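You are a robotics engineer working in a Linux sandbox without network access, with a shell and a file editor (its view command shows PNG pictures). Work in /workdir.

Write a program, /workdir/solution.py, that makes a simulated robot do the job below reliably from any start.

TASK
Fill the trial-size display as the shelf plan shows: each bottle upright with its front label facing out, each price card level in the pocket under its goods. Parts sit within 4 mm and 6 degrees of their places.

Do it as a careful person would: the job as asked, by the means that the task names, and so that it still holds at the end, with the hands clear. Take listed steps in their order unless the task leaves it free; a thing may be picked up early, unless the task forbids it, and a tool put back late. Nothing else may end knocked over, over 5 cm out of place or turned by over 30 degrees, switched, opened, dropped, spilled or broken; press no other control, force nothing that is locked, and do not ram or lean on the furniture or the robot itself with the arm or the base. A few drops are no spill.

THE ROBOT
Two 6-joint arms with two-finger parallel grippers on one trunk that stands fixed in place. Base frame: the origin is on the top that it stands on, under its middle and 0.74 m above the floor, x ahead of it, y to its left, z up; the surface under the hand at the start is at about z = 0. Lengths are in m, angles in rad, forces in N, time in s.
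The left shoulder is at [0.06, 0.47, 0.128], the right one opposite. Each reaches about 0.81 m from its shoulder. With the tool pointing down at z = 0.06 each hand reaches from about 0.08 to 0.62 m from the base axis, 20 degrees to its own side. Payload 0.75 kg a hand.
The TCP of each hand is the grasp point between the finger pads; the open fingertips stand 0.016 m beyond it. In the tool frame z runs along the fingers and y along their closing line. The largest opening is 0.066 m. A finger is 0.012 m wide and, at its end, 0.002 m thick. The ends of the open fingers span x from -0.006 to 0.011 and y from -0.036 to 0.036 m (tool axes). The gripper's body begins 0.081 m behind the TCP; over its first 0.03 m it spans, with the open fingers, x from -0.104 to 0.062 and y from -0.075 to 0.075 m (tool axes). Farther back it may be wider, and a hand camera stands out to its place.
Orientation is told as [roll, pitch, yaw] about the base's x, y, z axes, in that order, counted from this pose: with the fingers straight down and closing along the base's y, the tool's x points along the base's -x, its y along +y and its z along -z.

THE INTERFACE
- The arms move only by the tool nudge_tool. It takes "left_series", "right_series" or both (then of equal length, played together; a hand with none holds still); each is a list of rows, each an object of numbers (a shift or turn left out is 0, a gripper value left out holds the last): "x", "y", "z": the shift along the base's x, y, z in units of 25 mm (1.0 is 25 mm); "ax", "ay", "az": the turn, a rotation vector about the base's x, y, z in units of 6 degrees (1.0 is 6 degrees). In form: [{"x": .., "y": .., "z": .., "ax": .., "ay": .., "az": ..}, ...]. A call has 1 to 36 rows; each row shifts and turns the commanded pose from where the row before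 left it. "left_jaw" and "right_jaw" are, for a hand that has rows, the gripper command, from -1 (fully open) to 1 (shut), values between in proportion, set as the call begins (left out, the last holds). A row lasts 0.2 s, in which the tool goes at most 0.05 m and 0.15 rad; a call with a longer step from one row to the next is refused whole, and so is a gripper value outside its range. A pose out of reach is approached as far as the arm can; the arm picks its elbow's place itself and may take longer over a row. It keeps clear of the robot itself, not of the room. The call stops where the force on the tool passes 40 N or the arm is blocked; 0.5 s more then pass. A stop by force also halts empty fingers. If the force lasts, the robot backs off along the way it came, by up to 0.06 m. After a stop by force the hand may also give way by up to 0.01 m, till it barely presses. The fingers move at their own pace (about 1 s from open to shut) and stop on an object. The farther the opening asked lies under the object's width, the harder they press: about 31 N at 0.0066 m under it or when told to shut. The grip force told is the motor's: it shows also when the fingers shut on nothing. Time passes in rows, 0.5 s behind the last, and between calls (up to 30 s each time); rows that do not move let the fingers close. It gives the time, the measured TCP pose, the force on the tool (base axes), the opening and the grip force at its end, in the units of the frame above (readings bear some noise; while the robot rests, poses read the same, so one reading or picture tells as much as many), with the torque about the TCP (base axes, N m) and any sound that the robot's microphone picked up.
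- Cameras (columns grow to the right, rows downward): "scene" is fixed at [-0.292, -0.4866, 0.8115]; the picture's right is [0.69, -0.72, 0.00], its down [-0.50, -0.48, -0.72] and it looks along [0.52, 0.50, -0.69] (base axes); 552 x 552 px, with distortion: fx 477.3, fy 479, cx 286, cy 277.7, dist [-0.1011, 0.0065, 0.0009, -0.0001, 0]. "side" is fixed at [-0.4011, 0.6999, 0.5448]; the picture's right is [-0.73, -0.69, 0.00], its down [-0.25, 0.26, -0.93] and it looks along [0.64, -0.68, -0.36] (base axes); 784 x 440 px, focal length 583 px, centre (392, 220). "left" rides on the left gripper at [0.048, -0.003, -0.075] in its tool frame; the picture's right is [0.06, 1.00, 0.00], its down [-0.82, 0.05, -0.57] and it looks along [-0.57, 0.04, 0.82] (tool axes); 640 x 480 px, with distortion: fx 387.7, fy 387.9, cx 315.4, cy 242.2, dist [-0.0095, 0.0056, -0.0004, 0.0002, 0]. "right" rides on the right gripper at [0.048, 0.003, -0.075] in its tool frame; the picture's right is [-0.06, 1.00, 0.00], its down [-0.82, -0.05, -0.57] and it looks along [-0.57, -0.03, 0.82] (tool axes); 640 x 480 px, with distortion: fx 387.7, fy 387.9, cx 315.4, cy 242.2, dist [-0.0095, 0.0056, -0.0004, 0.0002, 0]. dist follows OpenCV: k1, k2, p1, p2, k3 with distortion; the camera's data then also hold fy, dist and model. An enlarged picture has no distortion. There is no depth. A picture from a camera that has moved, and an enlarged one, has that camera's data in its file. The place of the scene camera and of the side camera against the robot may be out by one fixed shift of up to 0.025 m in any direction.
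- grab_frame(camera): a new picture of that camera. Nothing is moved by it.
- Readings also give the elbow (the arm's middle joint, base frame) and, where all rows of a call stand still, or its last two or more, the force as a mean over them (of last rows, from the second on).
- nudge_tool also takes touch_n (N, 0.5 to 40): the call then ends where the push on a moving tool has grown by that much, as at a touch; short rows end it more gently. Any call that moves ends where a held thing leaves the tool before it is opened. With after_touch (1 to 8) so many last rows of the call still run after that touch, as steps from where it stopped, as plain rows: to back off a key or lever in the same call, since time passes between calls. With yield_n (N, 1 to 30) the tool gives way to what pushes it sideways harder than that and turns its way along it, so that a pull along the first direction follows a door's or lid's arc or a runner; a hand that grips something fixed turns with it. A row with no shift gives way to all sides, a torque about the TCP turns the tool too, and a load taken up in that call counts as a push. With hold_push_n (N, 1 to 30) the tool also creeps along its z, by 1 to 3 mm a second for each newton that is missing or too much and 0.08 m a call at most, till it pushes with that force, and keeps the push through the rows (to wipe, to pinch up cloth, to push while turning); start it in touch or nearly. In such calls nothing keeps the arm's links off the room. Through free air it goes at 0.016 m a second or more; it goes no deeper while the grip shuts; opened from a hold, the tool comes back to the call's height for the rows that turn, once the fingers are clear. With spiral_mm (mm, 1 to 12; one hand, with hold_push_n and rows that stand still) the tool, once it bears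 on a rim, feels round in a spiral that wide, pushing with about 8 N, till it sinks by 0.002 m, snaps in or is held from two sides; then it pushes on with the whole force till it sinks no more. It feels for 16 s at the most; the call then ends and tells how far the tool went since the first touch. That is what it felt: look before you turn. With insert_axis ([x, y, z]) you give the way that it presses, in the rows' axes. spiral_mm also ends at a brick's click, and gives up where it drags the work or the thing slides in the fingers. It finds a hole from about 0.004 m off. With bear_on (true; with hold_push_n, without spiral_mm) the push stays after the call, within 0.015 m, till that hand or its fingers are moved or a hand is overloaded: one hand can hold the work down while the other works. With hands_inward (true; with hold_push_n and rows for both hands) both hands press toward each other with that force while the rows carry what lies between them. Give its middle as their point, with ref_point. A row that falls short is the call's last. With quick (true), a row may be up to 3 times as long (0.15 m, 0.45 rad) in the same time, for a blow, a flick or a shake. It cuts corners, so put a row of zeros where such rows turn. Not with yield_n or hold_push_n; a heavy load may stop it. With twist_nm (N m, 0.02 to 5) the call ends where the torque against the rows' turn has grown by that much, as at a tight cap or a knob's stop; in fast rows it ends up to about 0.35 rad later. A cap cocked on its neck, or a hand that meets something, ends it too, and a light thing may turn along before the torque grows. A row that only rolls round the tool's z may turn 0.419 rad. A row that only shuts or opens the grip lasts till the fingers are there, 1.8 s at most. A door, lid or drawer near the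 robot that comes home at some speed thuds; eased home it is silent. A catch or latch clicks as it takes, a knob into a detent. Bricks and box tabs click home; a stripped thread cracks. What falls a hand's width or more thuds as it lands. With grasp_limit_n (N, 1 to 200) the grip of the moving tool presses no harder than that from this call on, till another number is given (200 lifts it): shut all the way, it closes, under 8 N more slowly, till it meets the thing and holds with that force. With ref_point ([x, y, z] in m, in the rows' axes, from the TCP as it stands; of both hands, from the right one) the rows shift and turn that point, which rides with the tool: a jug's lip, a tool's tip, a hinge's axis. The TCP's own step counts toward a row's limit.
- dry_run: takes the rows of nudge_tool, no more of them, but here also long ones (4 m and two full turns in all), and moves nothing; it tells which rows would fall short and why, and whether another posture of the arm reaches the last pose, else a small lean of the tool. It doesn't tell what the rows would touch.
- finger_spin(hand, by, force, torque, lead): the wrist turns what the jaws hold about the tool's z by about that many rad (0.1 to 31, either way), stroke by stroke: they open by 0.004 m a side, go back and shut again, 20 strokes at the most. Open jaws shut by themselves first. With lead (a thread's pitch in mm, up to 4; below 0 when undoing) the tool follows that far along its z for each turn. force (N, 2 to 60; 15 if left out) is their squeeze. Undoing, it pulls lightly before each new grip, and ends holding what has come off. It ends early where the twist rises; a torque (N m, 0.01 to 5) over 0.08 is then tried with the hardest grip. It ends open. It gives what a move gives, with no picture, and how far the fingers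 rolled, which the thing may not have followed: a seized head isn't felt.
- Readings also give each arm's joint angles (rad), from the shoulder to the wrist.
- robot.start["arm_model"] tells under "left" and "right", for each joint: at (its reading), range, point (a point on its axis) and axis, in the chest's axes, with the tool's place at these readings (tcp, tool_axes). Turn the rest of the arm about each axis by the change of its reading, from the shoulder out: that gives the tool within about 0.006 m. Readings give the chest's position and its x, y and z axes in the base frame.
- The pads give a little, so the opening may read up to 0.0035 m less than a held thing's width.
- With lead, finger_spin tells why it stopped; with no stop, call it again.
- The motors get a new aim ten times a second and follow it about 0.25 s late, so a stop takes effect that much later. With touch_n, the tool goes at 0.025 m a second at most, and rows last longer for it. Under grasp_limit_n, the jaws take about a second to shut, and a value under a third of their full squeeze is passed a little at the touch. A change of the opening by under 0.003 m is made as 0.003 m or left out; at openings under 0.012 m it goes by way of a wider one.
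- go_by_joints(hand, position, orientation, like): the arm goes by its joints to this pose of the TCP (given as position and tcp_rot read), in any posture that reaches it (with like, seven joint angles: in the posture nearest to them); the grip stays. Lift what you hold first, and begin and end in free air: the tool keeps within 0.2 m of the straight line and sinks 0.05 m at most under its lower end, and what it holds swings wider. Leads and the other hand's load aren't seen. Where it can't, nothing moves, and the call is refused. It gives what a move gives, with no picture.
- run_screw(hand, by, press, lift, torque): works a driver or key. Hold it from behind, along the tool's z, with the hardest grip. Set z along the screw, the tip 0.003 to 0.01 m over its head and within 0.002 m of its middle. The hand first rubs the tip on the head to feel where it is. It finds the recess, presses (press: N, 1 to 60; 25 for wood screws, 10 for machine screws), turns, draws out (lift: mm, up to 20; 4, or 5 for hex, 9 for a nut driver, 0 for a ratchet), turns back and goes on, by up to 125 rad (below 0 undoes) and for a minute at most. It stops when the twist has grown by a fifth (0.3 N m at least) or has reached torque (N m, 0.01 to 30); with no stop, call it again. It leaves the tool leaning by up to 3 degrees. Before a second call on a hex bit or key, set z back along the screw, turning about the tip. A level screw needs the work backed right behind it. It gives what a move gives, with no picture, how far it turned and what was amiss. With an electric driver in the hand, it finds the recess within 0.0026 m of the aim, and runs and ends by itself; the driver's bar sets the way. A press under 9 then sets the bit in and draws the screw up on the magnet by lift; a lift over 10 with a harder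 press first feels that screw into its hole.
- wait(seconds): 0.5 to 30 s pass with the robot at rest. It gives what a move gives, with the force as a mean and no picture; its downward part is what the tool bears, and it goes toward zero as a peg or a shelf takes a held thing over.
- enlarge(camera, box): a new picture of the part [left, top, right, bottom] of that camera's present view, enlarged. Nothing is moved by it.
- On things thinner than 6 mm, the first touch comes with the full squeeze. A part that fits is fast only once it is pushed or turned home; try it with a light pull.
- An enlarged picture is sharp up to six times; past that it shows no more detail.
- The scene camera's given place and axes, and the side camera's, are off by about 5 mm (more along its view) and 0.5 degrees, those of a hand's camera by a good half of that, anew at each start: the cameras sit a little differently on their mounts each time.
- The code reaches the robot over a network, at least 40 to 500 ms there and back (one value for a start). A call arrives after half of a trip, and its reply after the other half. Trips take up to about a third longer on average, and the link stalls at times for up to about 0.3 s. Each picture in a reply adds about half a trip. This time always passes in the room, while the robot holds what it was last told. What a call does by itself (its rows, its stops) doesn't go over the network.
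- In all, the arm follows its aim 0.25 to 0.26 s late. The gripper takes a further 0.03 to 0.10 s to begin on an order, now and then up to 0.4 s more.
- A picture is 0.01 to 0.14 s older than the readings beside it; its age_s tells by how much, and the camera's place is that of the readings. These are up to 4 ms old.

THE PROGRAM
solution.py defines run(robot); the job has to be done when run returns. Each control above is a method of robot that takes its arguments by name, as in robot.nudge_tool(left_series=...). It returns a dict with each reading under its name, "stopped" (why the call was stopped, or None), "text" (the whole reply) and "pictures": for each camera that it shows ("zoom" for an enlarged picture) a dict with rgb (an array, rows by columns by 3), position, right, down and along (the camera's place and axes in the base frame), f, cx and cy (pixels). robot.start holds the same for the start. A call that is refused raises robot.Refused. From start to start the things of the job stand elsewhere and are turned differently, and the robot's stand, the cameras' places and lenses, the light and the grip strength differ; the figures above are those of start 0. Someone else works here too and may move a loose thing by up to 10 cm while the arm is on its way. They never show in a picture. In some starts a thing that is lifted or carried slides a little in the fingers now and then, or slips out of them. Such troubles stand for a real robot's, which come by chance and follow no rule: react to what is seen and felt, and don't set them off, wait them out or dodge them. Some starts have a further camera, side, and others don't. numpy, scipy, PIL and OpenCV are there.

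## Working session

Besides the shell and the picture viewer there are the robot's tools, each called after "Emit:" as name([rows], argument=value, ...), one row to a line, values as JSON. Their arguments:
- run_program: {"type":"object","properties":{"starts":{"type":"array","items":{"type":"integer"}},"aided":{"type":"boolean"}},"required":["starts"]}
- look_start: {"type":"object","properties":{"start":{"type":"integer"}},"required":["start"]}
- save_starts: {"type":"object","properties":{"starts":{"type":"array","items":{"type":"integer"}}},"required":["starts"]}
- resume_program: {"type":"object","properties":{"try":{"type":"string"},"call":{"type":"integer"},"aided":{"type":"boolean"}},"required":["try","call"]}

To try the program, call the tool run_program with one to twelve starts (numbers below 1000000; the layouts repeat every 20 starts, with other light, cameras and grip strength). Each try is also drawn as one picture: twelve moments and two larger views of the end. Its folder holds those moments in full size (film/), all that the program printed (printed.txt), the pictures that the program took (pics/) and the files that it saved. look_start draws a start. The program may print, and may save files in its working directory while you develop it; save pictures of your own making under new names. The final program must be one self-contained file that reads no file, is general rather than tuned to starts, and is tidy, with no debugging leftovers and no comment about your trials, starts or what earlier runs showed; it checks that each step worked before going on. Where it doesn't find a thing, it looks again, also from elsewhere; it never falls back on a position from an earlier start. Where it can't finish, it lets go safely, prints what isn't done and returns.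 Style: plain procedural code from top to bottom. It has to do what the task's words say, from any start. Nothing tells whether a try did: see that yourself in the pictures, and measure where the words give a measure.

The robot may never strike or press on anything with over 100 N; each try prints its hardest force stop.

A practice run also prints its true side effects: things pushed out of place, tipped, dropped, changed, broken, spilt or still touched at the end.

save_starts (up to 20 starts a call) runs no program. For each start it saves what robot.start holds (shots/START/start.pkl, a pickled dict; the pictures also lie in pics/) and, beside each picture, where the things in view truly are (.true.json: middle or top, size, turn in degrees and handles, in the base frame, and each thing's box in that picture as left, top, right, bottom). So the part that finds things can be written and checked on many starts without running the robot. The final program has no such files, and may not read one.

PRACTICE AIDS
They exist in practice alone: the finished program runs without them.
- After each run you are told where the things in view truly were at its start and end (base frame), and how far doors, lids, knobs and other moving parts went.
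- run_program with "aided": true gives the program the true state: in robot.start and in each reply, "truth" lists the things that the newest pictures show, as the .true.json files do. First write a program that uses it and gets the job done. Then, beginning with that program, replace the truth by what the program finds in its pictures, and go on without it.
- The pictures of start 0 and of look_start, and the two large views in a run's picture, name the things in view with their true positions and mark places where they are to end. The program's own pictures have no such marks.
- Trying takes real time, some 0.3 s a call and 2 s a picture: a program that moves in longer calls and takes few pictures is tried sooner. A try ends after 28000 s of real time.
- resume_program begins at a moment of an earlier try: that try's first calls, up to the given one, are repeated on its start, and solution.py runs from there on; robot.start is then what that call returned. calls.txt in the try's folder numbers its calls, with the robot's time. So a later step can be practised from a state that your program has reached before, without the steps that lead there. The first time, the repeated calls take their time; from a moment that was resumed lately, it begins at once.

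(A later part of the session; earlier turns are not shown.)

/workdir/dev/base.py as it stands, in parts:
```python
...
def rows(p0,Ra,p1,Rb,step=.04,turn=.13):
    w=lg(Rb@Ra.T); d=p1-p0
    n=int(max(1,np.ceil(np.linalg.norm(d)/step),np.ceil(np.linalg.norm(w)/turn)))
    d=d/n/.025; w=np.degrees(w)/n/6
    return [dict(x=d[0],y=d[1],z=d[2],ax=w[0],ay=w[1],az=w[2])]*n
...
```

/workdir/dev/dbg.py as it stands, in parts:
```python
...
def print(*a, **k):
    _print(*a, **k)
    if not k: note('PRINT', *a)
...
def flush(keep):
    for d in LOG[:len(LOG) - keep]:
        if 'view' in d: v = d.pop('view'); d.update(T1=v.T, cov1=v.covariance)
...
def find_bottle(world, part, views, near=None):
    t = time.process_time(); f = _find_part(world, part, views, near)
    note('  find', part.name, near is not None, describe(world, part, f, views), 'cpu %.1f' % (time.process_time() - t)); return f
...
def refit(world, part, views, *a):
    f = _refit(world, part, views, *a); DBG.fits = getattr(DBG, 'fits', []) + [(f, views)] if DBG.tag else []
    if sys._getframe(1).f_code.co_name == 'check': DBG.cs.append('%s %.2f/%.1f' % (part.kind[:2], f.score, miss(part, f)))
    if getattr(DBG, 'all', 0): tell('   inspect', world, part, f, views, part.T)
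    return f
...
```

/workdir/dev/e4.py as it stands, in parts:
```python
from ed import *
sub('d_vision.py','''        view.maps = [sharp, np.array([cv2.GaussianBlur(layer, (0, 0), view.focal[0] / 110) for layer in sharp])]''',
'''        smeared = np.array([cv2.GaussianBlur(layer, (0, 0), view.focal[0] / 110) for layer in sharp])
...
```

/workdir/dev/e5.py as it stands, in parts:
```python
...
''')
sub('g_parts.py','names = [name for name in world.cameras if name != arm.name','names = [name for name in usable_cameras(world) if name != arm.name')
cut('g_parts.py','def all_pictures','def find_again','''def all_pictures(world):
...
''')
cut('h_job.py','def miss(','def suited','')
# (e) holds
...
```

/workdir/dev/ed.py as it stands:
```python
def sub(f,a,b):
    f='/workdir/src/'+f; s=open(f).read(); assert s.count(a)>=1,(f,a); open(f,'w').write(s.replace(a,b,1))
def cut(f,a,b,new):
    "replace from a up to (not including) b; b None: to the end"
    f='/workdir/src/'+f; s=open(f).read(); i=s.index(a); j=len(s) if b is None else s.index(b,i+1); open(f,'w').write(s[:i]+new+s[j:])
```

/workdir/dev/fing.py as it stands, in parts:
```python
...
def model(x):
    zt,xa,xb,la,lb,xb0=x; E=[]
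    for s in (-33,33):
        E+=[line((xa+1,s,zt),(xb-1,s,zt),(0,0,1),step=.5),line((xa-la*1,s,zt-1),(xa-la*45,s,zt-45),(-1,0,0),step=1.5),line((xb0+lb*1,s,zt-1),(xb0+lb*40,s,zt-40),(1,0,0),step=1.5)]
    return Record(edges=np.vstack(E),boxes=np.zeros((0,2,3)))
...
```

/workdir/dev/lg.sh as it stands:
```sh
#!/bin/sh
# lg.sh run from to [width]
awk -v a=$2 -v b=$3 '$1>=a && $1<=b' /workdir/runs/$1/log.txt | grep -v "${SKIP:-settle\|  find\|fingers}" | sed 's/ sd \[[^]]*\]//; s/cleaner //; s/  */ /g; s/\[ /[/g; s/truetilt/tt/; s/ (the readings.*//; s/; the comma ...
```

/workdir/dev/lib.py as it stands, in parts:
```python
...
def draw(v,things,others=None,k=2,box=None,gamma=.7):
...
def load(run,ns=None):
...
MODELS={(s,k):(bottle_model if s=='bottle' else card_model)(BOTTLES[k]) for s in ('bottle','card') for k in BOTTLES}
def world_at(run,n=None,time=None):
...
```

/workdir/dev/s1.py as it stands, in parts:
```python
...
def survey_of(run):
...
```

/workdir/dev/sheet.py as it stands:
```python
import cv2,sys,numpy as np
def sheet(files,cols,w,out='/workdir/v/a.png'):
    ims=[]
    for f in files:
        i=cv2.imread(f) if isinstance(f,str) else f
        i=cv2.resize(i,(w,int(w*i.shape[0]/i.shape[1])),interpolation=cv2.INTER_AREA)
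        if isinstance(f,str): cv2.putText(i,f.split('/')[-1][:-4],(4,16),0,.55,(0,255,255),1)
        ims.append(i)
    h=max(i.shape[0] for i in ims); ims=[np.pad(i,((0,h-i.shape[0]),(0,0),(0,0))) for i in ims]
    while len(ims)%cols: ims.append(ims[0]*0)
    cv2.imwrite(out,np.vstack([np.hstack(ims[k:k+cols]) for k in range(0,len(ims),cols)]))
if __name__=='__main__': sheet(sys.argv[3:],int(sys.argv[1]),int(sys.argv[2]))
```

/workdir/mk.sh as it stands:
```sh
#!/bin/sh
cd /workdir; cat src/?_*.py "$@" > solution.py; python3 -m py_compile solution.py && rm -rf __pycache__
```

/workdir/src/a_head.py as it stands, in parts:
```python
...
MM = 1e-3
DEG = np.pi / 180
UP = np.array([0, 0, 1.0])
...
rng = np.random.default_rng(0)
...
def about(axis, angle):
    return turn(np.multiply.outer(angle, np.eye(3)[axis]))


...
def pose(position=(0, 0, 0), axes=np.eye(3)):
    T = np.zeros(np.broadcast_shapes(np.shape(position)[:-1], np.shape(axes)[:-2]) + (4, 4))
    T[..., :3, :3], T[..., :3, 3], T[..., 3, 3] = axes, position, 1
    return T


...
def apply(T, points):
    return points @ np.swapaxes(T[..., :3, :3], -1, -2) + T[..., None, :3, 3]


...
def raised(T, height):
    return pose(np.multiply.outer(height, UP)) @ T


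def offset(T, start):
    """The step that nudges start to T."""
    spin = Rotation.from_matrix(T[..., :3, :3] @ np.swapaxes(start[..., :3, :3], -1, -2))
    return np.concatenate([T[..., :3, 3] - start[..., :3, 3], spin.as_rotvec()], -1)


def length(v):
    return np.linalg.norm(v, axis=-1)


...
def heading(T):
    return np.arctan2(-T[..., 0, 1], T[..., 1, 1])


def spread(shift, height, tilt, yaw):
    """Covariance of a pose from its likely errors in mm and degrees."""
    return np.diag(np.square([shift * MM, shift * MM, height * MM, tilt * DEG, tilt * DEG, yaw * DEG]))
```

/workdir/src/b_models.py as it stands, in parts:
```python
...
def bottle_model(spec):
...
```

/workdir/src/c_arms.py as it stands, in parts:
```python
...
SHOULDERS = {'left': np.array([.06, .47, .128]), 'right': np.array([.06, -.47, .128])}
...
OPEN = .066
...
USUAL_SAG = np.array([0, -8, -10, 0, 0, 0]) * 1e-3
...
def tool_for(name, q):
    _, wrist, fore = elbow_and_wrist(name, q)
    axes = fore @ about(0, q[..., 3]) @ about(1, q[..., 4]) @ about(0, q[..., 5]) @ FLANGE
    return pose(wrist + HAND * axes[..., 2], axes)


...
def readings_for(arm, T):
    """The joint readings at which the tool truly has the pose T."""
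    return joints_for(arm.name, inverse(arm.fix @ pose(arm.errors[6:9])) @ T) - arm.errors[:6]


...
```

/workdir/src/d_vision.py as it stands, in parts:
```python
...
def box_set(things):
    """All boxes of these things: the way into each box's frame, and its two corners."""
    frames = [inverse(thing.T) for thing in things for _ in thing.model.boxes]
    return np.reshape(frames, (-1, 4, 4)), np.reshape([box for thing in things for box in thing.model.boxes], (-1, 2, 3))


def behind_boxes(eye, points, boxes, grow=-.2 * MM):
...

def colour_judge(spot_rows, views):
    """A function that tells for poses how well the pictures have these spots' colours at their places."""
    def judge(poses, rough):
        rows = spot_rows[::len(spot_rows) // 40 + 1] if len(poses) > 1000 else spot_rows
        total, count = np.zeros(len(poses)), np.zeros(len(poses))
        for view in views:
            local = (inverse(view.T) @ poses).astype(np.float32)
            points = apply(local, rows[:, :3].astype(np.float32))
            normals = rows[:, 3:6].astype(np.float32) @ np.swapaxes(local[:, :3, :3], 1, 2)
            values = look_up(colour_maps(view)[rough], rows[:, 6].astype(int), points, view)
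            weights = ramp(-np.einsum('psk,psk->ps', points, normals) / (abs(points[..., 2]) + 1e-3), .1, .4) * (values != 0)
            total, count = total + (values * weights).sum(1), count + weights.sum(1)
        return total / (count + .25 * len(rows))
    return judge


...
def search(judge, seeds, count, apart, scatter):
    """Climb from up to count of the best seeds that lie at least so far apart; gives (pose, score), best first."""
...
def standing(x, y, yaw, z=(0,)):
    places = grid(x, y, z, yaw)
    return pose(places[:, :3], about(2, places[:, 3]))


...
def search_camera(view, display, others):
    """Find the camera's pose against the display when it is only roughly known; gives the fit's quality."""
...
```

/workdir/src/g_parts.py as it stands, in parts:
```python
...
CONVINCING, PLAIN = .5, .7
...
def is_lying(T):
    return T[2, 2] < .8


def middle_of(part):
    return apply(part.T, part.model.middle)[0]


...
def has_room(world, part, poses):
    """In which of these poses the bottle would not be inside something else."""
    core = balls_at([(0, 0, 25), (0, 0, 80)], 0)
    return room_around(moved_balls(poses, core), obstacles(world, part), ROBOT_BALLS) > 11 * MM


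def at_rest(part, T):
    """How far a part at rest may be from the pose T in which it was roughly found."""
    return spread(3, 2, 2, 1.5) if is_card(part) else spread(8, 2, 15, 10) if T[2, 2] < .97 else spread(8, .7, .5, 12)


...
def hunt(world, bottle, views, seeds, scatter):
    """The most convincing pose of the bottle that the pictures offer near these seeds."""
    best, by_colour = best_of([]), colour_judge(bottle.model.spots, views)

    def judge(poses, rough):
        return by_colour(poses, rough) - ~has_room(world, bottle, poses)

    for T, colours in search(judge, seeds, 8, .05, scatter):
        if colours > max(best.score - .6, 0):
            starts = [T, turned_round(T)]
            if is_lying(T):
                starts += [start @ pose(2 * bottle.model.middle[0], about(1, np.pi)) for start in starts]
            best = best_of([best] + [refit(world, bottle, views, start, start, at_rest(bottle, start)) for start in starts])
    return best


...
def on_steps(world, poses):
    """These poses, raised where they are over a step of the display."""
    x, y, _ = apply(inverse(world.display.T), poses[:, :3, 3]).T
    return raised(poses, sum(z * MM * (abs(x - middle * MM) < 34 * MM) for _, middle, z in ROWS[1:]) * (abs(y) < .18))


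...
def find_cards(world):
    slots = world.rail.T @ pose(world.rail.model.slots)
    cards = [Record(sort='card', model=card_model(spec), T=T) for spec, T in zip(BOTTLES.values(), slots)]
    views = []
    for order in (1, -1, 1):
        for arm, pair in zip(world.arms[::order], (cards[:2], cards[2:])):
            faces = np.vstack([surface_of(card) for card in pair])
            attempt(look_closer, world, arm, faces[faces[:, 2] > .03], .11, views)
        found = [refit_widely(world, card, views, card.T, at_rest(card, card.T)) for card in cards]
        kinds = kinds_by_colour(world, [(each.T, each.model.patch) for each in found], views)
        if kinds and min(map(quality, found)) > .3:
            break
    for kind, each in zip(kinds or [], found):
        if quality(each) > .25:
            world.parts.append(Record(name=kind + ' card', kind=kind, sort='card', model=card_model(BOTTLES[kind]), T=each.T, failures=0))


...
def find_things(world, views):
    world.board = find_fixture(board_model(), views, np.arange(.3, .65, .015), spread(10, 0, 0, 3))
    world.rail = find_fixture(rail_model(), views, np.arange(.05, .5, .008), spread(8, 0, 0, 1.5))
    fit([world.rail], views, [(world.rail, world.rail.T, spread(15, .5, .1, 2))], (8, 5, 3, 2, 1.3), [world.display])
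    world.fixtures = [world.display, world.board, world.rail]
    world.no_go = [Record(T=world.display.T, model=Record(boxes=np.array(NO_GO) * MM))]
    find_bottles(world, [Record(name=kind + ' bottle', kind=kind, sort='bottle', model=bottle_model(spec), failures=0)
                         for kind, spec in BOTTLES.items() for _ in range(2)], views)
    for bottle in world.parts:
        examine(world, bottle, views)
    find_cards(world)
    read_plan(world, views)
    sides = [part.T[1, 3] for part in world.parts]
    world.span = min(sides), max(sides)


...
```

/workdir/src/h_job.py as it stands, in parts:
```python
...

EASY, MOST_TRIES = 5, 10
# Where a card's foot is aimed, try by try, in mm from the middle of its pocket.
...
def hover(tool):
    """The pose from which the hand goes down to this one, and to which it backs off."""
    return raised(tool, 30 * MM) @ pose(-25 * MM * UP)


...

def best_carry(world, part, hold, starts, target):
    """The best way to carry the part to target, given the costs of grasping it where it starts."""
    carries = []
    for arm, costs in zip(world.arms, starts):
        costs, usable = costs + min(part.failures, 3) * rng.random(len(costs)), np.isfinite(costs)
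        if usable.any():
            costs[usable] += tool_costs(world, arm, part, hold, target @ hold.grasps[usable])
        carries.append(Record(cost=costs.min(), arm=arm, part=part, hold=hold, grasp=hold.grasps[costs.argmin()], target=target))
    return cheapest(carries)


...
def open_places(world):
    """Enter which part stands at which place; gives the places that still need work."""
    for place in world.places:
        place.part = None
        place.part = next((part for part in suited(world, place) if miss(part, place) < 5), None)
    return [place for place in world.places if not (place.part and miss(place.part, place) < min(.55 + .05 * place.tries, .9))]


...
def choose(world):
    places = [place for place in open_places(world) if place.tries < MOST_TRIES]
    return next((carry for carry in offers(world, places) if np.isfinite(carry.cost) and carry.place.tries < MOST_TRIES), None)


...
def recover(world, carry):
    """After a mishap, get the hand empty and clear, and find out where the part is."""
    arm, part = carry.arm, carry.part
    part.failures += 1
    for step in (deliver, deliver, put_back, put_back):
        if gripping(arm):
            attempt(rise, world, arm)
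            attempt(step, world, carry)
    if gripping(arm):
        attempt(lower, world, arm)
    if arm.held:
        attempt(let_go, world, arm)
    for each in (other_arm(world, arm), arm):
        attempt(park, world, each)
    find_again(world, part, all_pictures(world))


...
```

```bash
cd /workdir/dev; cat > c4.py <<'E'
from lib import *
from scipy.optimize import minimize
free,hit=pickle.load(open('/tmp/fh.pkl','rb'))
S=SHOULDERS['left']*[1,1,0]
def pts(q,gap=OPEN):
    P=np.array([(x,s*(gap/2/MM+y),z) for s in (-1,1) for x,y,z in [(0,0,16),(8,0,16),(0,2,16),(8,2,16),(-4,8,-15),(17,8,-15),(-12,20,-50),(26,20,-50),(-12,30,-70),(26,30,-70)]]+[(x,y,-85) for x in (-20,35) for y in (-75,0,75)]+[(-104,0,-100),(62,0,-90)])*MM
    return apply(tool_for('left',q),P)-S
F=pts(free[::2]);H=pts(hit)
def dist(P,p,each=False):
    lo=np.array([p[0],-p[2],-1]); hi=np.array([p[1],p[2],p[3]]); o=np.maximum(lo-P,P-hi)
    d=length(np.maximum(o,0))+np.minimum(o.max(-1),0)
    return d if each else d.min(-1)
def cost(p):
    f=dist(F,p); h=dist(H,p); return np.sum(np.minimum(np.maximum(p[4]-f,0),.02))+np.sum(np.minimum(np.maximum(h-p[4],0),.02))
for m in (0,.01,.02,.03):
    r=minimize(lambda p:cost(np.r_[p,m])*1e3,[-.1,.11,.1,.07],method='Nelder-Mead'); p=np.r_[r.x,m]
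    print(p*1e3,r.fun,np.percentile(dist(H,p),[0,10,25,50,75,90,100])*1e3,np.sort(dist(F,p))[:5]*1e3)
p=np.r_[minimize(lambda p:cost(np.r_[p,.01])*1e3,[-.1,.11,.1,.07],method='Nelder-Mead').x,.01]
d=dist(H,p,True)
for k in np.argsort(-d.min(1))[:30]: print('%.0f'%(d[k].min()*1e3),d[k].argmin(),H[k,d[k].argmin()]*1e3,hit[k])
E
python3 c4.py
```

```text
[-77.54 107.75  90.72  92.     0.  ] 793.0500838160485 [-19.69 -11.19  -7.44  -0.71   5.69  12.26 231.12] [-12.68 -11.86 -11.   -10.85 -10.85]
[-105.33   99.81   82.5    78.91   10.  ] 843.9204260733268 [-11.48  -2.77   2.23   9.04  16.05  24.8  242.77] [-4.46 -3.64 -2.79 -2.53  0.92]
[-127.42   91.36   74.76   67.77   20.  ] 819.8032916327165 [ -3.74   6.95  13.39  19.17  26.61  36.32 253.7 ] [ 3.28  4.15  5.21  7.28 11.69]
[-136.35   83.48   65.37   61.9    30.  ] 782.9975720620241 [  6.3   16.3   22.9   28.25  35.61  46.6  264.54] [13.47 14.91 15.97 18.34 19.25]
243 3 [ -72.43 -313.42  153.84] [-1.69  0.3   1.48  0.    1.91  0.  ]
60 11 [ 81.64  34.34 139.29] [-1.12 -1.04  2.62  0.52  1.74 -1.87]
51 11 [ 14.41  57.73 129.42] [ 0.28 -0.83  2.57  0.37  1.71 -2.26]
36 16 [ -11.88 -114.53   94.52] [-1.46 -0.47  2.67 -0.08  0.9  -2.01]
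34 14 [ 111.74 -110.18   94.69] [-0.77 -0.97  2.81  0.25  0.95  2.51]
33 11 [ 71.9  -73.32 111.74] [-2.12 -1.01  2.71  0.54  1.55 -1.78]
33 26 [ 68.36  14.66 111.56] [ 0.89 -0.71  2.83  0.29  0.8   2.26]
31 16 [ -24.75 -106.67   98.47] [-1.63 -0.48  2.67 -0.2   0.94 -1.58]
31 4 [  25.77 -111.94   87.8 ] [-1.74 -0.8   2.74  0.04  1.1   2.75]
31 20 [126.75 -61.63  93.58] [-1.04 -0.37  2.79  0.8   0.5   1.65]
30 1 [-54.52 -77.29 108.56] [-0.83 -0.99  2.71 -0.52  1.57  1.87]
26 16 [  -5.9  -104.99   92.47] [-1.55 -0.46  2.68 -0.23  0.96 -1.27]
26 5 [ 41.48 -90.56 103.36] [ 0.07 -1.    2.82 -0.62  1.33  1.68]
25 1 [ 44.85  48.31 103.82] [ 0.76 -0.72  2.57 -0.14  1.59  2.72]
25 13 [ -18.81 -107.27   77.32] [-1.81 -0.66  2.6   0.04  1.2  -1.41]
24 22 [114.43 -93.37  95.16] [-0.12 -0.33  2.76 -0.88  0.53 -1.53]
24 10 [-91.57 -79.65 103.21] [-1.29 -1.22  2.78 -0.47  1.38 -1.94]
24 8 [ -39.02 -101.16   94.46] [-2.15 -0.38  2.7   0.17  0.79  1.75]
24 4 [116.02   1.71  96.44] [-0.48 -0.9   2.76  0.13  1.09  2.56]
23 17 [ 10.28  85.5  102.05] [ 0.75 -0.84  2.83  0.37  0.96 -1.14]
23 12 [ -42.44 -105.67   78.15] [-1.07 -0.9   2.75 -0.41  1.23 -1.64]
23 14 [122.49 -23.94  69.87] [ 0.2  -0.71  2.77 -0.1   0.95 -2.54]
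23 15 [-20.78 -96.85  96.33] [-2.39 -0.68  2.69  0.46  1.22 -1.86]
22 15 [ -86.43 -104.71   68.63] [-2.01 -0.48  2.65 -0.02  0.97 -1.91]
22 14 [121.78  46.65  69.79] [ 0.82 -0.62  2.74 -0.27  0.9  -1.98]
22 0 [ 57.    29.16 100.52] [ 0.4  -0.81  2.6   0.13  1.49  0.74]
21 6 [ 27.91 -99.34  90.82] [-1.61 -0.54  2.73  0.13  0.89  2.02]
20 3 [   3.29 -102.37   74.94] [-1.74 -0.42  2.52  0.21  1.35  0.52]
19 10 [68.81 59.63 97.53] [ 1.84 -0.97  2.71 -0.41  1.46 -1.4 ]
18 10 [  73.6  -100.74   19.36] [-0.78 -0.45  2.7   0.05  0.97 -2.71]
```

```bash
cd /workdir/dev; cat >> c4.py <<'E'
print()
for run,n in (('019_start117',12),('019_start105',136)):
  w=world_at(run,n=n); a=w.arms[0]; part=[x for x in w.parts if is_lying(x.T)][0]
  for hi,hold in enumerate(part.model.holds_lying):
   for G in hold.grasps:
    if abs(heading(G)/DEG+15)<1 and 50<np.arctan2(-G[2,0],-G[2,2])/DEG<91:
        T=part.T@G; q=readings_for(a,np.array([hover(T),raised(T,.025),T]))+USUAL_SAG
        d=dist(pts(q,hold.opening),p,True)
        print(hi,'%.0f'%(np.arctan2(-G[2,0],-G[2,2])/DEG),d.min(1)*1e3,d.argmin(1),dist(pts(q[:1]),p)*1e3)
E
python3 c4.py | tail -22
```

```text
18 10 [  73.6  -100.74   19.36] [-0.78 -0.45  2.7   0.05  0.97 -2.71]

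0 52 [20.63 18.85 13.73] [4 4 7] [12.63]
0 60 [21.68 19.06 13.05] [4 4 6] [12.64]
0 68 [23.65 19.16  7.5 ] [4 4 6] [12.46]
0 75 [25.46 19.16  2.  ] [2 4 6] [12.13]
0 82 [25.12 19.26  3.39] [2 4 6] [11.86]
0 90 [25.24 19.8   7.08] [2 4 6] [12.06]
1 52 [23.15  8.74 -3.88] [4 6 8] [23.15]
1 60 [25.11 13.11  2.54] [4 6 8] [25.11]
1 68 [27.09 17.33  8.03] [4 6 8] [27.09]
1 75 [29.16 21.28 11.29] [4 6 6] [29.16]
0 52 [130.77 113.69 113.82] [13 13 13] [126.97]
0 60 [128.85 114.1  114.22] [13 13 13] [124.87]
0 68 [126.85 114.66 114.78] [13 13 13] [122.69]
0 75 [123.11 113.67 113.78] [25 25 25] [120.48]
0 82 [107.91 101.05 101.15] [25 25 25] [107.91]
0 90 [92.9  88.63 88.73] [25 25 25] [92.9]
1 52 [75.16 58.04 58.17] [13 13 13] [75.16]
1 60 [73.77 58.99 59.12] [13 13 13] [73.77]
1 68 [72.36 60.16 60.28] [13 13 13] [72.36]
1 75 [70.95 61.52 61.64] [13 13 13] [70.95]
```

```bash
cd /workdir/dev; cat > m1.py <<'E'
import pickle,glob,sys,numpy as np
for f in sorted(glob.glob('/workdir/runs/%s*/log.pkl'%(sys.argv[1] if len(sys.argv)>1 else '01[3459]'))):
    L=pickle.load(open(f,'rb')); known={}; out=[]
    for d in L:
        held=[a['held'] for a in d['arms'].values() if a['held']]
        for t in d['truth'] or []:
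            c=np.array(t['centre']); K=known.setdefault(t['name'],[])
            if any(np.linalg.norm(c-k)<.006 for k in K): continue
            n=2 if 'trial' in t['name'] and 'bottle' in t['name'] else 1
            if len(K)>=n and not any(h and h.split()[0] in t['name'] and h.split()[-1] in t['name'] for h in held):
                out.append('%.0f %s %s tilt %s'%(d['time'],t['name'],c,t.get('tilt')))
            K.append(c)
    print(f.split('/')[3],len(L)); print('\n'.join('    '+o for o in out if 'card' not in o or '0.038' not in o))
E
python3 m1.py
```

```text
013_start1 652
    784 trial toilet cleaner price card [ 0.235 -0.152  0.003] tilt 96
013_start5 627
    640 trial bathroom cleaner price card [0.168 0.173 0.003] tilt 96
015_start102 802

015_start103 363

015_start105 314
    789 trial toilet cleaner bottle [0.399 0.086 0.147] tilt 0
015_start107 408
    1598 trial bathroom cleaner bottle [ 0.33  -0.056  0.115] tilt 0
015_start117 644

019_start100 326

019_start103 384

019_start105 414

019_start112 371
    1510 trial bathroom cleaner bottle [0.441 0.381 0.073] tilt 0
019_start117 472

019_start119 365
```

```bash
cd /workdir; grep -h "CARRY\|STOP\|PRINT\|SOUND" runs/013_start1/log.txt | sed 's/cleaner //; s/  */ /g' | cut -c1-170 | head -30; echo; SKIP="  find" dev/lg.sh 013_start1 690 790 200; echo;  grep -h "CARRY\|STOP\|PRINT\|SOUND" runs/013_start5/log.txt | sed 's/cleaner //; s/  */ /g' | cut -c1-170 | head -20
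```

```text
155 CARRY call 42 floor card right cost 3.7 [194.3 -70.5 3.6] -> [272. 110.6 11.3] az 90 pitch 22 cpu 0.0
325 CARRY call 135 disinfectant card right cost 2.9 [194.1 113.5 3.6] -> [272.1 20.6 11.3] az 90 pitch 15 cpu 0.0
432 CARRY call 189 toilet card right cost 2.3 [ 193.4 -162.6 4. ] -> [272.2 -69.4 11.3] az 90 pitch -0 cpu 0.0
479 PRINT the toilet card is not to be seen in the fingers
616 STOP call 299 stopped in row 8 (right hand): the force on the tool passed its limit at 42 N (the readings are from after the stop); the commanded pose is now the meas
616 PRINT the right arm stopped: stopped in row 8 (right hand): the force on the tool passed its limit at 42 N (the readings are from after the stop); the commanded pose 
678 STOP call 334 stopped in row 7 (right hand): the force on the tool passed its limit at 42 N (the readings are from after the stop); the commanded pose is now the meas
678 PRINT the right arm stopped: stopped in row 7 (right hand): the force on the tool passed its limit at 42 N (the readings are from after the stop); the commanded pose 
763 STOP call 384 stopped in row 7 (right hand): the force on the tool passed its limit at 42 N (the readings are from after the stop); the commanded pose is now the meas
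763 PRINT the right arm stopped: stopped in row 7 (right hand): the force on the tool passed its limit at 42 N (the readings are from after the stop); the commanded pose 
862 CARRY call 415 toilet card right cost 2.3 [ 193.5 -155.8 21.3] -> [272.2 -69.4 11.3] az 90 pitch -0 cpu 0.0
880 PRINT the toilet card is not to be seen where it was
986 CARRY call 458 toilet card right cost 2.9 [ 193.5 -155.8 21.3] -> [272.2 -69.4 11.3] az 90 pitch -0 cpu 0.0
1004 PRINT the toilet card is not to be seen where it was
1073 CARRY call 484 toilet card right cost 3.1 [ 193.5 -155.8 21.3] -> [272.2 -69.4 11.3] az 90 pitch -0 cpu 0.0
1092 PRINT the toilet card is not to be seen where it was
1182 CARRY call 519 toilet card right cost 2.4 [ 193.5 -155.8 21.3] -> [272.2 -69.4 11.3] az 90 pitch 7 cpu 0.0
1205 PRINT the toilet card is not to be seen where it was
1296 CARRY call 555 toilet card right cost 2.7 [ 193.5 -155.8 21.3] -> [272.2 -69.4 11.3] az 90 pitch 7 cpu 0.0
1314 PRINT the toilet card is not to be seen where it was
1401 CARRY call 589 toilet card right cost 2.2 [ 193.5 -155.8 21.3] -> [272.2 -69.4 11.3] az 90 pitch -0 cpu 0.0
1421 PRINT the toilet card is not to be seen where it was
1501 CARRY call 619 toilet card right cost 2.5 [ 193.5 -155.8 21.3] -> [272.2 -69.4 11.3] az 90 pitch 7 cpu 0.0
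1519 PRINT the toilet card is not to be seen where it was
1608 CARRY call 653 bathroom card right cost 2.3 [194.1 21.6 3.6] -> [ 272.4 -159.4 11.3] az 90 pitch -0 cpu 0.0
1659 PRINT the bathroom card is not to be seen in the fingers
1864 CARRY call 785 bathroom card right cost 2.6 [189. 23.4 4. ] -> [ 272.4 -159.4 11.3] az 90 pitch -0 cpu 0.0
1952 CARRY call 831 floor bottle left cost 0.8 [385.2 207.4 0.1] -> [388.6 110.7 71.2] az -75 pitch 7 cpu 2.6
2108 CARRY call 916 disinfectant bottle left cost 1.9 [ 99.4 238.3 -1.1] -> [388.7 20.7 71.2] az -60 pitch 22 cpu 0.0
2205 CARRY call 968 toilet bottle right cost 1.5 [ 352. -284.1 -0.4] -> [388.8 -69.3 71.2] az 45 pitch 15 cpu 0.0

692 settle 1 [1.4 1.9 2.9 0.4 -0.2 -0.2] [1.7 0.9 1.6 0.2 -0.3 0.2] [0.2, 0.4, 0.4]
699 held1 toilet card im115-117 score 0.81 q 0.73 col 0.16 front 0.0 at [191.5 -161.5 55.7] 0 tilt 1 | err [-0.3 1.6 0.2] yaw 0 tt 1 moved [-1.6 -0.4 0.2 -1.4 -0.1 0. ] ri9/16 sc134/216 le255/303
699 to go [-80.8 -92.1 44.4 -1.2 -0.3 0.3]
702 settle 1 [-0.2 1.3 16.7 -1.2 -0.3 0.3] [0. 0.2 -0.4 -0.1 -0.1 -0.1] [2.1, 4.0, -0.9]
702 held1 toilet card im118-120 score 0.85 q 0.78 col 0.15 front 0.0 at [189.6 -161.1 38.9] 0 tilt 0 | err [-1.1 1.4 0.4] yaw 0 tt 0 moved [-1.9 0.5 0.2 0. 0.1 0.1] ri12/16 sc161/220 le252/301
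702 to go [-82.7 -91.7 27.6 -0.1 0. 0. ]
712 settle 4 [-1.8 0.7 -0.2 -0.1 0. -0. ] [0.1 0.3 0.1 0.2 0.1 0.1] [-0.2, 0.9, 0.1]
715 held1 toilet card im121-123 score 0.87 q 0.77 col 0.19 front 0.0 at [189.2 -161.5 27.4] 0 tilt 0 | err [-0.5 1. -0.1] yaw 0 tt 0 moved [-1.8 -0.3 -0.1 -0.1 0. 0. ] ri11/16 sc156/222 le259/303
715 to go [-83. -92.1 16.1 -0.1 -0. 0.1]
725 settle 3 [-2.2 0.1 -0.4 0.1 -0.1 0. ] [0. 0.4 -0.3 0. -0. -0.1] [1.1, 2.4, -0.7]
725 held1 toilet card im124-126 score 0.85 q 0.78 col 0.15 front 0.0 at [189.2 -161.1 39.1] 0 tilt 0 | err [-0.5 1.4 0.6] yaw -0 tt 0 moved [-2.2 0.2 0.3 0.1 0. 0.1] ri11/16 sc164/223 le252/303
725 to go [-83.1 -91.7 27.8 0.1 0. -0. ]
739 settle 6 [-2.1 0.5 0.1 0.1 0. -0. ] [0.6 0.7 1.7 0.4 -0.2 -0.2] [1.0, 1.8, -1.6]
742 held1 toilet card im127-129 score 0.87 q 0.78 col 0.19 front 0.0 at [189.3 -162.8 27.4] -0 tilt 0 | err [-0.4 0.9 -0.1] yaw 1 tt 0 moved [-1.9 0.2 -0.2 -0. 0. -0. ] ri11/16 sc157/223 le258/301
742 to go [-83. -93.4 16.1 -0.2 0. -0.2]
750 settle 2 [-1.4 -0.4 -0.5 0. 0. -0.3] [-0.6 -0.3 0. 0.1 0.1 0.1] [-2.0, -2.7, -1.4]
750 held1 toilet card im130-132 score 0.85 q 0.78 col 0.15 front 0.0 at [188.7 -161.3 39.1] 0 tilt 0 | err [-0.9 1.2 0.6] yaw 0 tt 0 moved [-2.1 0.7 0.1 0. 0.1 0.1] ri11/16 sc163/223 le252/303
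750 to go [-83.6 -91.9 27.8 0.1 0.2 0.2]
754 settle 1 [-2.5 0.4 0.1 0.1 0.2 0.2] [-0.3 0. 0.2 0.1 0.1 0.1] [-2.2, -5.4, -1.9]
756 held1 toilet card im133-135 score 0.84 q 0.78 col 0.12 front 0.0 at [190. -160.8 27.9] 0 tilt 0 | err [-0.8 0.7 0.4] yaw -0 tt 0 moved [-1.9 -0.1 0.1 -0.1 0. -0. ] ri11/16 sc155/221 le259/301
756 to go [-82.3 -91.4 16.6 -0. -0.2 -0. ]
763 STOP call 384 stopped in row 7 (right hand): the force on the tool passed its limit at 42 N
763 PRINT the right arm stopped: stopped in row 7 (right hand): the force on the tool passed its limit at 42 N
764 fingers 17.0 -> 17.0 0.0
772 fingers 66.0 -> 66.0 0.0
784 locate toilet card im136-139 score 0.22 q 0.29 col -0.14 front 0.0 at [188.9 -157.7 19. ] 1 tilt 4 | err [-36.3 -1.9 42.4] yaw 2 tt 96 moved [-4.6 -1.8 -2.3 0. 4.1 0.9] sc69/258 ri87/246 le4/52 si

266 CARRY call 68 disinfectant card left cost 2.6 [203. 272.6 4.3] -> [283.7 179.6 11.3] az 90 pitch -0 cpu 0.0
367 CARRY call 120 toilet card right cost 2.8 [205.6 -3.3 4.6] -> [284.2 89.6 11.3] az 90 pitch 15 cpu 0.0
555 CARRY call 235 bathroom card left cost 3.3 [203.5 180.6 3.9] -> [284.8 -0.4 11.3] az 90 pitch -7 cpu 0.0
598 PRINT the bathroom card is not to be seen in the fingers
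640 PRINT the bathroom card is not to be seen where it was
741 CARRY call 308 bathroom card left cost 3.4 [201.4 180.3 4. ] -> [284.8 -0.4 11.3] az 90 pitch -0 cpu 0.0
780 PRINT the bathroom card is not to be seen where it was
856 CARRY call 339 bathroom card left cost 3.5 [201.4 180.3 4. ] -> [284.8 -0.4 11.3] az 90 pitch -0 cpu 0.0
880 PRINT the bathroom card is not to be seen where it was
953 CARRY call 368 bathroom card left cost 4.3 [201.4 180.3 4. ] -> [284.8 -0.4 11.3] az 90 pitch -0 cpu 0.0
975 PRINT the bathroom card is not to be seen where it was
1052 CARRY call 397 bathroom card left cost 3.6 [201.4 180.3 4. ] -> [284.8 -0.4 11.3] az 90 pitch -0 cpu 0.0
1078 PRINT the bathroom card is not to be seen where it was
1153 CARRY call 426 bathroom card left cost 3.3 [201.4 180.3 4. ] -> [284.8 -0.4 11.3] az 90 pitch -7 cpu 0.0
1181 PRINT the bathroom card is not to be seen where it was
1266 CARRY call 456 bathroom card left cost 3.4 [201.4 180.3 4. ] -> [284.8 -0.4 11.3] az 90 pitch -0 cpu 0.0
1291 PRINT the bathroom card is not to be seen where it was
1364 CARRY call 486 bathroom card left cost 3.9 [201.4 180.3 4. ] -> [284.8 -0.4 11.3] az 90 pitch -7 cpu 0.0
1386 PRINT the bathroom card is not to be seen where it was
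1467 CARRY call 515 toilet bottle left cost 0.9 [286.2 391.4 -1. ] -> [400.8 90.3 71.2] az -45 pitch 7 cpu 0.0
```

```bash
cd /workdir; grep -l "left the tool" runs/*/log.txt runs/*/printed.txt; grep -h -B12 "STOP.*left the tool" runs/013_start*/log.txt | grep "CARRY\|STOP\|fingers" | cut -c1-170
```

```text
runs/013_start1/log.txt
runs/013_start5/log.txt
runs/019_start112/log.txt
runs/013_start1/printed.txt
runs/013_start5/printed.txt
runs/019_start112/printed.txt
3612       fingers 46.0 -> 46.0 0.0
3619       fingers 66.0 -> 66.0 0.1
3619 CARRY call 1748 bathroom cleaner bottle right cost 1.0 [135.2 -35.9  -0.6] -> [ 321.  -159.4   41. ] az 0 pitch 7 cpu 0.0
3630       fingers 66.0 -> 66.0 0.2
3644       fingers 46.0 -> 46.0 0.0
3662       fingers 0.0 -> 23.2 33.5
3664 STOP call 1766 stopped in row 9 (right hand): the held thing left the tool; the commanded pose is now the measured one [('left_contact_force', [-0.7, -0.2, 0.3]), ('
2413 CARRY call 820 floor cleaner bottle left cost 0.7 [383.3 429.7  -0.2] -> [399.7 270.3  71.2] az 15 pitch 7 cpu 3.1
2427       fingers 66.0 -> 65.8 0.1
2436       fingers 46.0 -> 45.8 0.1
2447       fingers 0.0 -> 23.0 26.7
2450 STOP call 835 stopped in row 9 (left hand): the held thing left the tool; the commanded pose is now the measured one [('left_contact_force', [2.1, -0.6, 0.9]), ('lef
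```

```bash
cd /workdir/dev; cat > e1.py <<'E'
from ed import *
sub('h_job.py','''        costs, usable = costs + min(part.failures, 3) * rng.random(len(costs)), np.isfinite(costs)
''','''        costs, usable = costs + distrust(part, arm, hold), np.isfinite(costs)
''')
sub('h_job.py','''def best_carry(world''','''def distrust(part, arm, hold):
    """What each of this hold's grasps costs more because ones like it have failed on the part."""
    gaps = [length(offset(hold.grasps, failed.grasp) / np.repeat([.02, 20 * DEG], 3)) for failed in part.failures if failed.arm is arm]
    return 3 * np.exp(-np.square(gaps)).sum(0)


def best_carry(world''')
sub('h_job.py','part.failures += 1','part.failures.append(carry)')
sub('h_job.py','min(.55 + .05 * place.tries, .9)','min(.6 + .04 * place.tries, .8)')
sub('h_job.py','EASY, MOST_TRIES = 5, 10','EASY, MOST_TRIES = 5, 12')
sub('g_parts.py','T=each.T, failures=0','T=each.T, failures=[]')
sub('g_parts.py','model=bottle_model(spec), failures=0','model=bottle_model(spec), failures=[]')
sub('g_parts.py','''                starts += [start @ pose(2 * bottle.model.middle[0], about(1, np.pi)) for start in starts]''',
'''                starts += [start @ pose(shift * UP, about(1, np.pi)) for start in starts for shift in (.115, .135)]''')
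E
python3 e1.py; sed -i 's/failures=0/failures=[]/' lib.py r3.py s1.py; cat s1.py; cat r3.py
```

```text
# first-pass bottle search on recorded surveys
import lib
from lib import *
import time
def survey_of(run):
    L=pickle.load(open(f'/workdir/runs/{run}/log.pkl','rb')); n=8 if any(d['name']=='side' for d in L[:4]) else 7
    V=load(run,range(1,n+1)); w=world_at(run,n=[d['n'] for d in L if len(d['fixtures'])==3][0]); w.parts=[]
    for d in L[:n]: V[d['n']].T=d['T1']; V[d['n']].covariance=d['cov1']
    ts={(t['name'],tuple(np.round(t['centre'],2))):t for d in L[:n] for t in d['truth']}
    y0=np.median([t['centre'][1]-dy for t in ts.values() for k,dy in (('disinfectant price',.138),('bathroom cleaner price',.046),('floor cleaner price',-.046),('toilet cleaner price',-.138)) if k in t['name']])
    F=w.display.T@pose((-.3534,-y0,0))
    truth=[(kind_of(t['name']),apply(F,np.array([t['centre']]))[0]) for t in ts.values() if 'trial' in t['name'] and 'bottle' in t['name']]
    return w,[v for v in V.values() if v.covariance[0,0]<.05**2],truth
if __name__=='__main__':
    for run in sys.argv[1:]:
        w,views,truth=survey_of(run); out=[]; t0=time.time()
        for k in BOTTLES:
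            for _ in range(2):
                p=Record(sort='bottle',kind=k,model=MODELS['bottle',k]); f=find_bottle(w,p,views)
                if f.score>CONVINCING: p.T=f.T; w.parts.append(p)
                e=min(length(middle_of(f)-c) for kk,c in truth if kk==k) if f.score else 9
                out.append('%s %.2f%s'%(k[:2],f.score,'' if e<.01 else ' WRONG'))
        print(run,len(views),' '.join(out),'%.0fs'%(time.time()-t0),flush=True)
from lib import *
import time,json
for run,t in (('015_start105',172),('015_start117',300),('015_start107',115),('015_start100',191)):
    L=pickle.load(open(f'/workdir/runs/{run}/log.pkl','rb')) if '100' not in run else None
    if not L: continue
    w=world_at(run,n=[d['n'] for d in L if len(d['parts'])==12][0]); print(run)
    for k in range(30):
        t0=time.time(); c=choose(w)
        if not c: break
        G=c.target@c.grasp; c.place.tries+=1
        print(' ',c.part.name,c.arm.name,'%.1f'%c.cost,'thick %.0f'%(c.hold.thickness*1e3),c.part.T[:2,3],c.target[:3,3],'pitch %.0f'%(np.arctan2(-G[2,0],-G[2,2])/DEG),'%.1fs'%(time.time()-t0)); c.part.T=c.target
    print('open',len(open_places(w)))
```

```bash
cd /workdir/dev; python3 s1.py 019_start105 019_start117 015_start105 015_start117; cat > r4.py <<'E'
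from lib import *
import time
L=pickle.load(open('/workdir/runs/019_start117/log.pkl','rb')); w=world_at('019_start117',n=12)
for k in range(10):
    c=choose(w); G=c.target@c.grasp; c.place.tries+=1
    print(' ',c.part.name,c.arm.name,'%.1f'%c.cost,'thick %.0f'%(c.hold.thickness*1e3),c.part.T[:2,3],c.target[:3,3],'az %.0f pitch %.0f'%(heading(G)/DEG,np.arctan2(-G[2,0],-G[2,2])/DEG))
    if c.hold.thickness>.04: c.part.failures.append(c)
    else: c.part.T=c.target
E
python3 r4.py
```

```text
019_start105 8 fl 0.72 fl 0.53 to 0.62 to 0.49 ba 0.53 ba 0.00 WRONG di 0.65 di 0.57 30s
019_start117 8 fl 0.74 fl 0.48 WRONG to 0.53 to 0.24 WRONG ba 0.51 ba 0.46 di 0.42 WRONG di 0.38 WRONG 35s
015_start105 7 fl 0.74 fl 0.68 to 0.52 to 0.51 ba 0.62 ba 0.52 di 0.91 di 0.76 18s
015_start117 7 fl 0.72 fl 0.72 to 0.70 to 0.69 ba 0.76 ba 0.72 di 0.94 di 0.77 19s
  disinfectant bottle left 9.0 thick 45 [0.25 0.49] [0.39 0.22 0.07] az -15 pitch 60
  disinfectant bottle left 9.5 thick 45 [0.25 0.49] [0.39 0.22 0.07] az 165 pitch -60
  floor cleaner card left 2.7 thick 1 [0.19 0.12] [0.27 0.31 0.01] az 90 pitch 7
  disinfectant card left 2.4 thick 1 [0.19 0.31] [0.27 0.22 0.01] az 90 pitch -0
  disinfectant bottle left 7.8 thick 23 [0.25 0.49] [0.39 0.22 0.07] az -15 pitch 52
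  toilet cleaner card left 3.5 thick 1 [0.19 0.03] [0.27 0.13 0.01] az 90 pitch -7
  bathroom cleaner card left 2.6 thick 1 [0.19 0.22] [0.27 0.04 0.01] az 90 pitch -0
  floor cleaner bottle left 0.8 thick 24 [ 0.13 -0.02] [0.39 0.31 0.07] az -75 pitch 7
  toilet cleaner bottle left 0.9 thick 22 [0.29 0.44] [0.39 0.13 0.07] az -60 pitch 7
  bathroom cleaner bottle left 1.8 thick 24 [0.49 0.47] [0.39 0.04 0.07] az -45 pitch 15
```

```bash
cd /workdir/dev; sed -i 's/for d in LOG\[:len(LOG) - keep\]:/for d in LOG[:max(len(LOG) - keep, 0)]:/' dbg.py; python3 - <<'E'
s=open('s1.py').read()
s=s.replace("    ts={(t['name']","    if run[:3]=='019':\n        for v in V.values():\n            if search_camera(v,w.display,[])>.42: v.covariance=v.covariance+spread(.5,.5,.05,.05)\n            else: v.covariance=spread(100,100,1,1)\n    ts={(t['name']")
open('s1.py','w').write(s)
E
python3 s1.py 019_start105 019_start117 019_start103
```

```text
019_start105 7 fl 0.82 fl 0.72 to 0.58 to 0.57 ba 0.67 ba 0.58 di 0.90 di 0.76 17s
019_start117 7 fl 0.90 fl 0.86 to 0.76 to 0.74 ba 0.81 ba 0.79 di 0.79 di 0.26 WRONG 23s
019_start103 8 fl 0.81 fl 0.74 to 0.75 to 0.68 ba 0.76 ba 0.74 di 0.91 di 0.75 14s
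```

```bash
cd /workdir/dev; cat > s2.py <<'E'
import lib
from s1 import *
w,views,truth=survey_of('019_start117'); print([v.name for v in views],[c for k,c in truth if k=='disinfectant'])
k='disinfectant'
for rep in range(3):
    w.parts=[]
    for _ in range(2):
        p=Record(sort='bottle',kind=k,model=MODELS['bottle',k]); f=find_bottle(w,p,views); print('%.2f'%f.score,middle_of(f),f.T[2,2])
        if f.score>CONVINCING: p.T=f.T; w.parts.append(p)
E
python3 s2.py; grep "find dis" ../runs/019_start117/log.txt | head -3 | cut -c1-200
```

```text
['scene', 'right', 'left', 'side', 'left', 'left', 'right'] [array([0.22, 0.43, 0.02]), array([ 0.53, -0.1 ,  0.07])]
0.79 [0.22 0.43 0.02] -0.011467756333078434
0.25 [-0.01  0.58  0.03] 0.07673308400186679
0.79 [0.22 0.43 0.02] -0.011479717454630601
0.25 [0.33 0.16 0.11] 0.9999795030347767
0.79 [0.22 0.43 0.02] -0.011484456336080412
0.31 [-0.02  0.55  0.03] 0.13091651045976366
47   find disinfectant bottle False im1-8 score 0.95 q 0.80 col 0.68 front 1.0 at [528.1 -96.6   0.2] -172 tilt 0 | err [-0.8 -0.5  1.1] yaw 1 truetilt 0 cpu 2.0
47   find disinfectant bottle False im1-8 score 0.79 q 0.70 col 0.45 front 3.1 at [250.4 487.7  22.7] -119 tilt 91 | err [ 0.5  0.2 -0.2] yaw -0 truetilt 90 cpu 7.5
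```

```bash
cd /workdir/dev; cat > s3.py <<'E'
import lib
from s1 import *
w,views,truth=survey_of('019_start117')
k='disinfectant'; p=Record(sort='bottle',kind=k,model=MODELS['bottle',k],T=pose((.5281,-.0966,0),about(2,-172*DEG)))
f=refit(w,p,views,p.T,p.T,at_rest(p,p.T)); print(f.score,f.support)
j=colour_judge(p.model.spots,views); print(j(p.T[None],True),j(p.T[None],False),[colour_judge(p.model.spots,[v])(p.T[None],True) for v in views])
x,y=np.arange(.03,.63,.012),np.arange(-.56,.6,.012)
seeds=on_steps(w,standing(x,y,np.arange(0,180,30)*DEG))
for T,s in search(lambda P,r:j(P,r)-~has_room(w,p,P),seeds,14,.05,spread(7,0,0,12)): print(T[:3,3],'%.2f'%s)
ims=[cv2.resize(draw(v,[p],[],k=1),(400,300)) for v in views]; ims+=[0*ims[0]]*(8-len(ims))
cv2.imwrite('/workdir/v/a.png',cv2.vconcat([cv2.hconcat(ims[:4]),cv2.hconcat(ims[4:])]))
E
python3 s3.py
```

```text
0.8767992801055712 [[  0.     0.  ]
 [149.   129.39]
 [ 82.    55.05]
 [ 43.    34.05]
 [  0.     0.  ]
 [  0.     0.  ]
 [ 70.    53.95]]
[0.13] [0.05] [array([-0.2]), array([0.46]), array([0.17]), array([-0.02]), array([0.]), array([-0.17]), array([0.34])]
[-0.    0.57  0.  ] 0.22
[0.04 0.36 0.  ] 0.19
[0.34 0.13 0.04] 0.15
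[0.34 0.08 0.04] 0.14
[ 0.02 -0.07  0.  ] 0.12
[0.33 0.16 0.04] 0.12
[0.25 0.46 0.  ] 0.10
[0.41 0.13 0.07] 0.10
[0.41 0.13 0.07] 0.09
[ 0.4  -0.02  0.  ] 0.07
[ 0.41 -0.02  0.  ] 0.07
[ 0.53 -0.1   0.  ] 0.07
[0.4  0.22 0.07] 0.05
[0.33 0.26 0.04] 0.03
```

View /workdir/v/a.png

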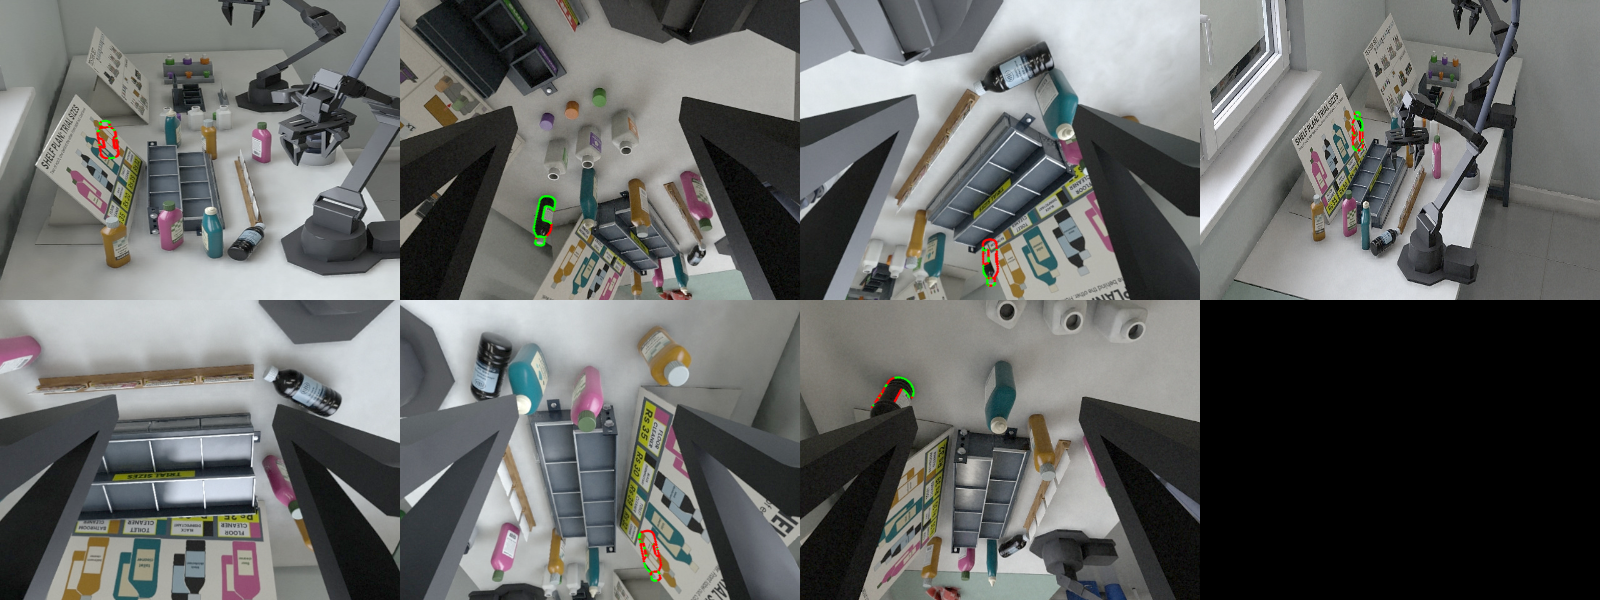

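```bash
cd /workdir/dev; cat > e2.py <<'E'
from ed import *
sub('d_vision.py','''def colour_judge(spot_rows, views):
    """A function that tells for poses how well the pictures have these spots' colours at their places."""''',
'''def colour_judge(spot_rows, views, screens=()):
    """A function that tells for poses how well the pictures have these spots' colours, where no screen hides them."""''')
sub('d_vision.py','''        total, count = np.zeros(len(poses)), np.zeros(len(poses))
''','''        total, count, middles = np.zeros(len(poses)), np.zeros(len(poses)), apply(poses, rows[:, :3].mean(0)[None])[:, 0]
''')
sub('d_vision.py','''            total, count = total + (values''','''            weights[behind_boxes(view.T[:3, 3], middles, box_set(screens))] = 0
            total, count = total + (values''')
sub('g_parts.py','colour_judge(bottle.model.spots, views)','colour_judge(bottle.model.spots, views, [world.board])')
E
python3 e2.py; python3 s1.py 019_start105 019_start117 019_start103 019_start100 019_start112 019_start119 015_start105 015_start117 015_start103
```

```text
019_start105 7 fl 0.82 fl 0.72 to 0.58 to 0.57 ba 0.67 ba 0.58 di 0.90 di 0.76 20s
019_start117 7 fl 0.90 fl 0.86 to 0.76 to 0.74 ba 0.81 ba 0.79 di 0.88 di 0.79 18s
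019_start103 8 fl 0.81 fl 0.74 to 0.75 to 0.68 ba 0.76 ba 0.73 di 0.91 di 0.75 16s
019_start100 8 fl 0.83 fl 0.75 to 0.74 to 0.63 ba 0.73 ba 0.67 di 0.88 di 0.81 18s
019_start112 8 fl 0.87 fl 0.85 to 0.75 to 0.69 ba 0.81 ba 0.74 di 0.89 di 0.76 19s
019_start119 8 fl 0.97 fl 0.82 to 0.76 to 0.72 ba 0.84 ba 0.78 di 0.89 di 0.80 16s
015_start105 7 fl 0.74 fl 0.68 to 0.52 to 0.51 ba 0.62 ba 0.52 di 0.91 di 0.76 22s
015_start117 7 fl 0.72 fl 0.72 to 0.70 to 0.69 ba 0.76 ba 0.72 di 0.94 di 0.77 20s
015_start103 8 fl 0.73 fl 0.67 to 0.67 to 0.59 ba 0.70 ba 0.66 di 0.90 di 0.73 26s
```

```bash
cd /workdir; ./mk.sh dev/dbg.py; rm -rf runs/0*/pics
```

```text
(no output)
```

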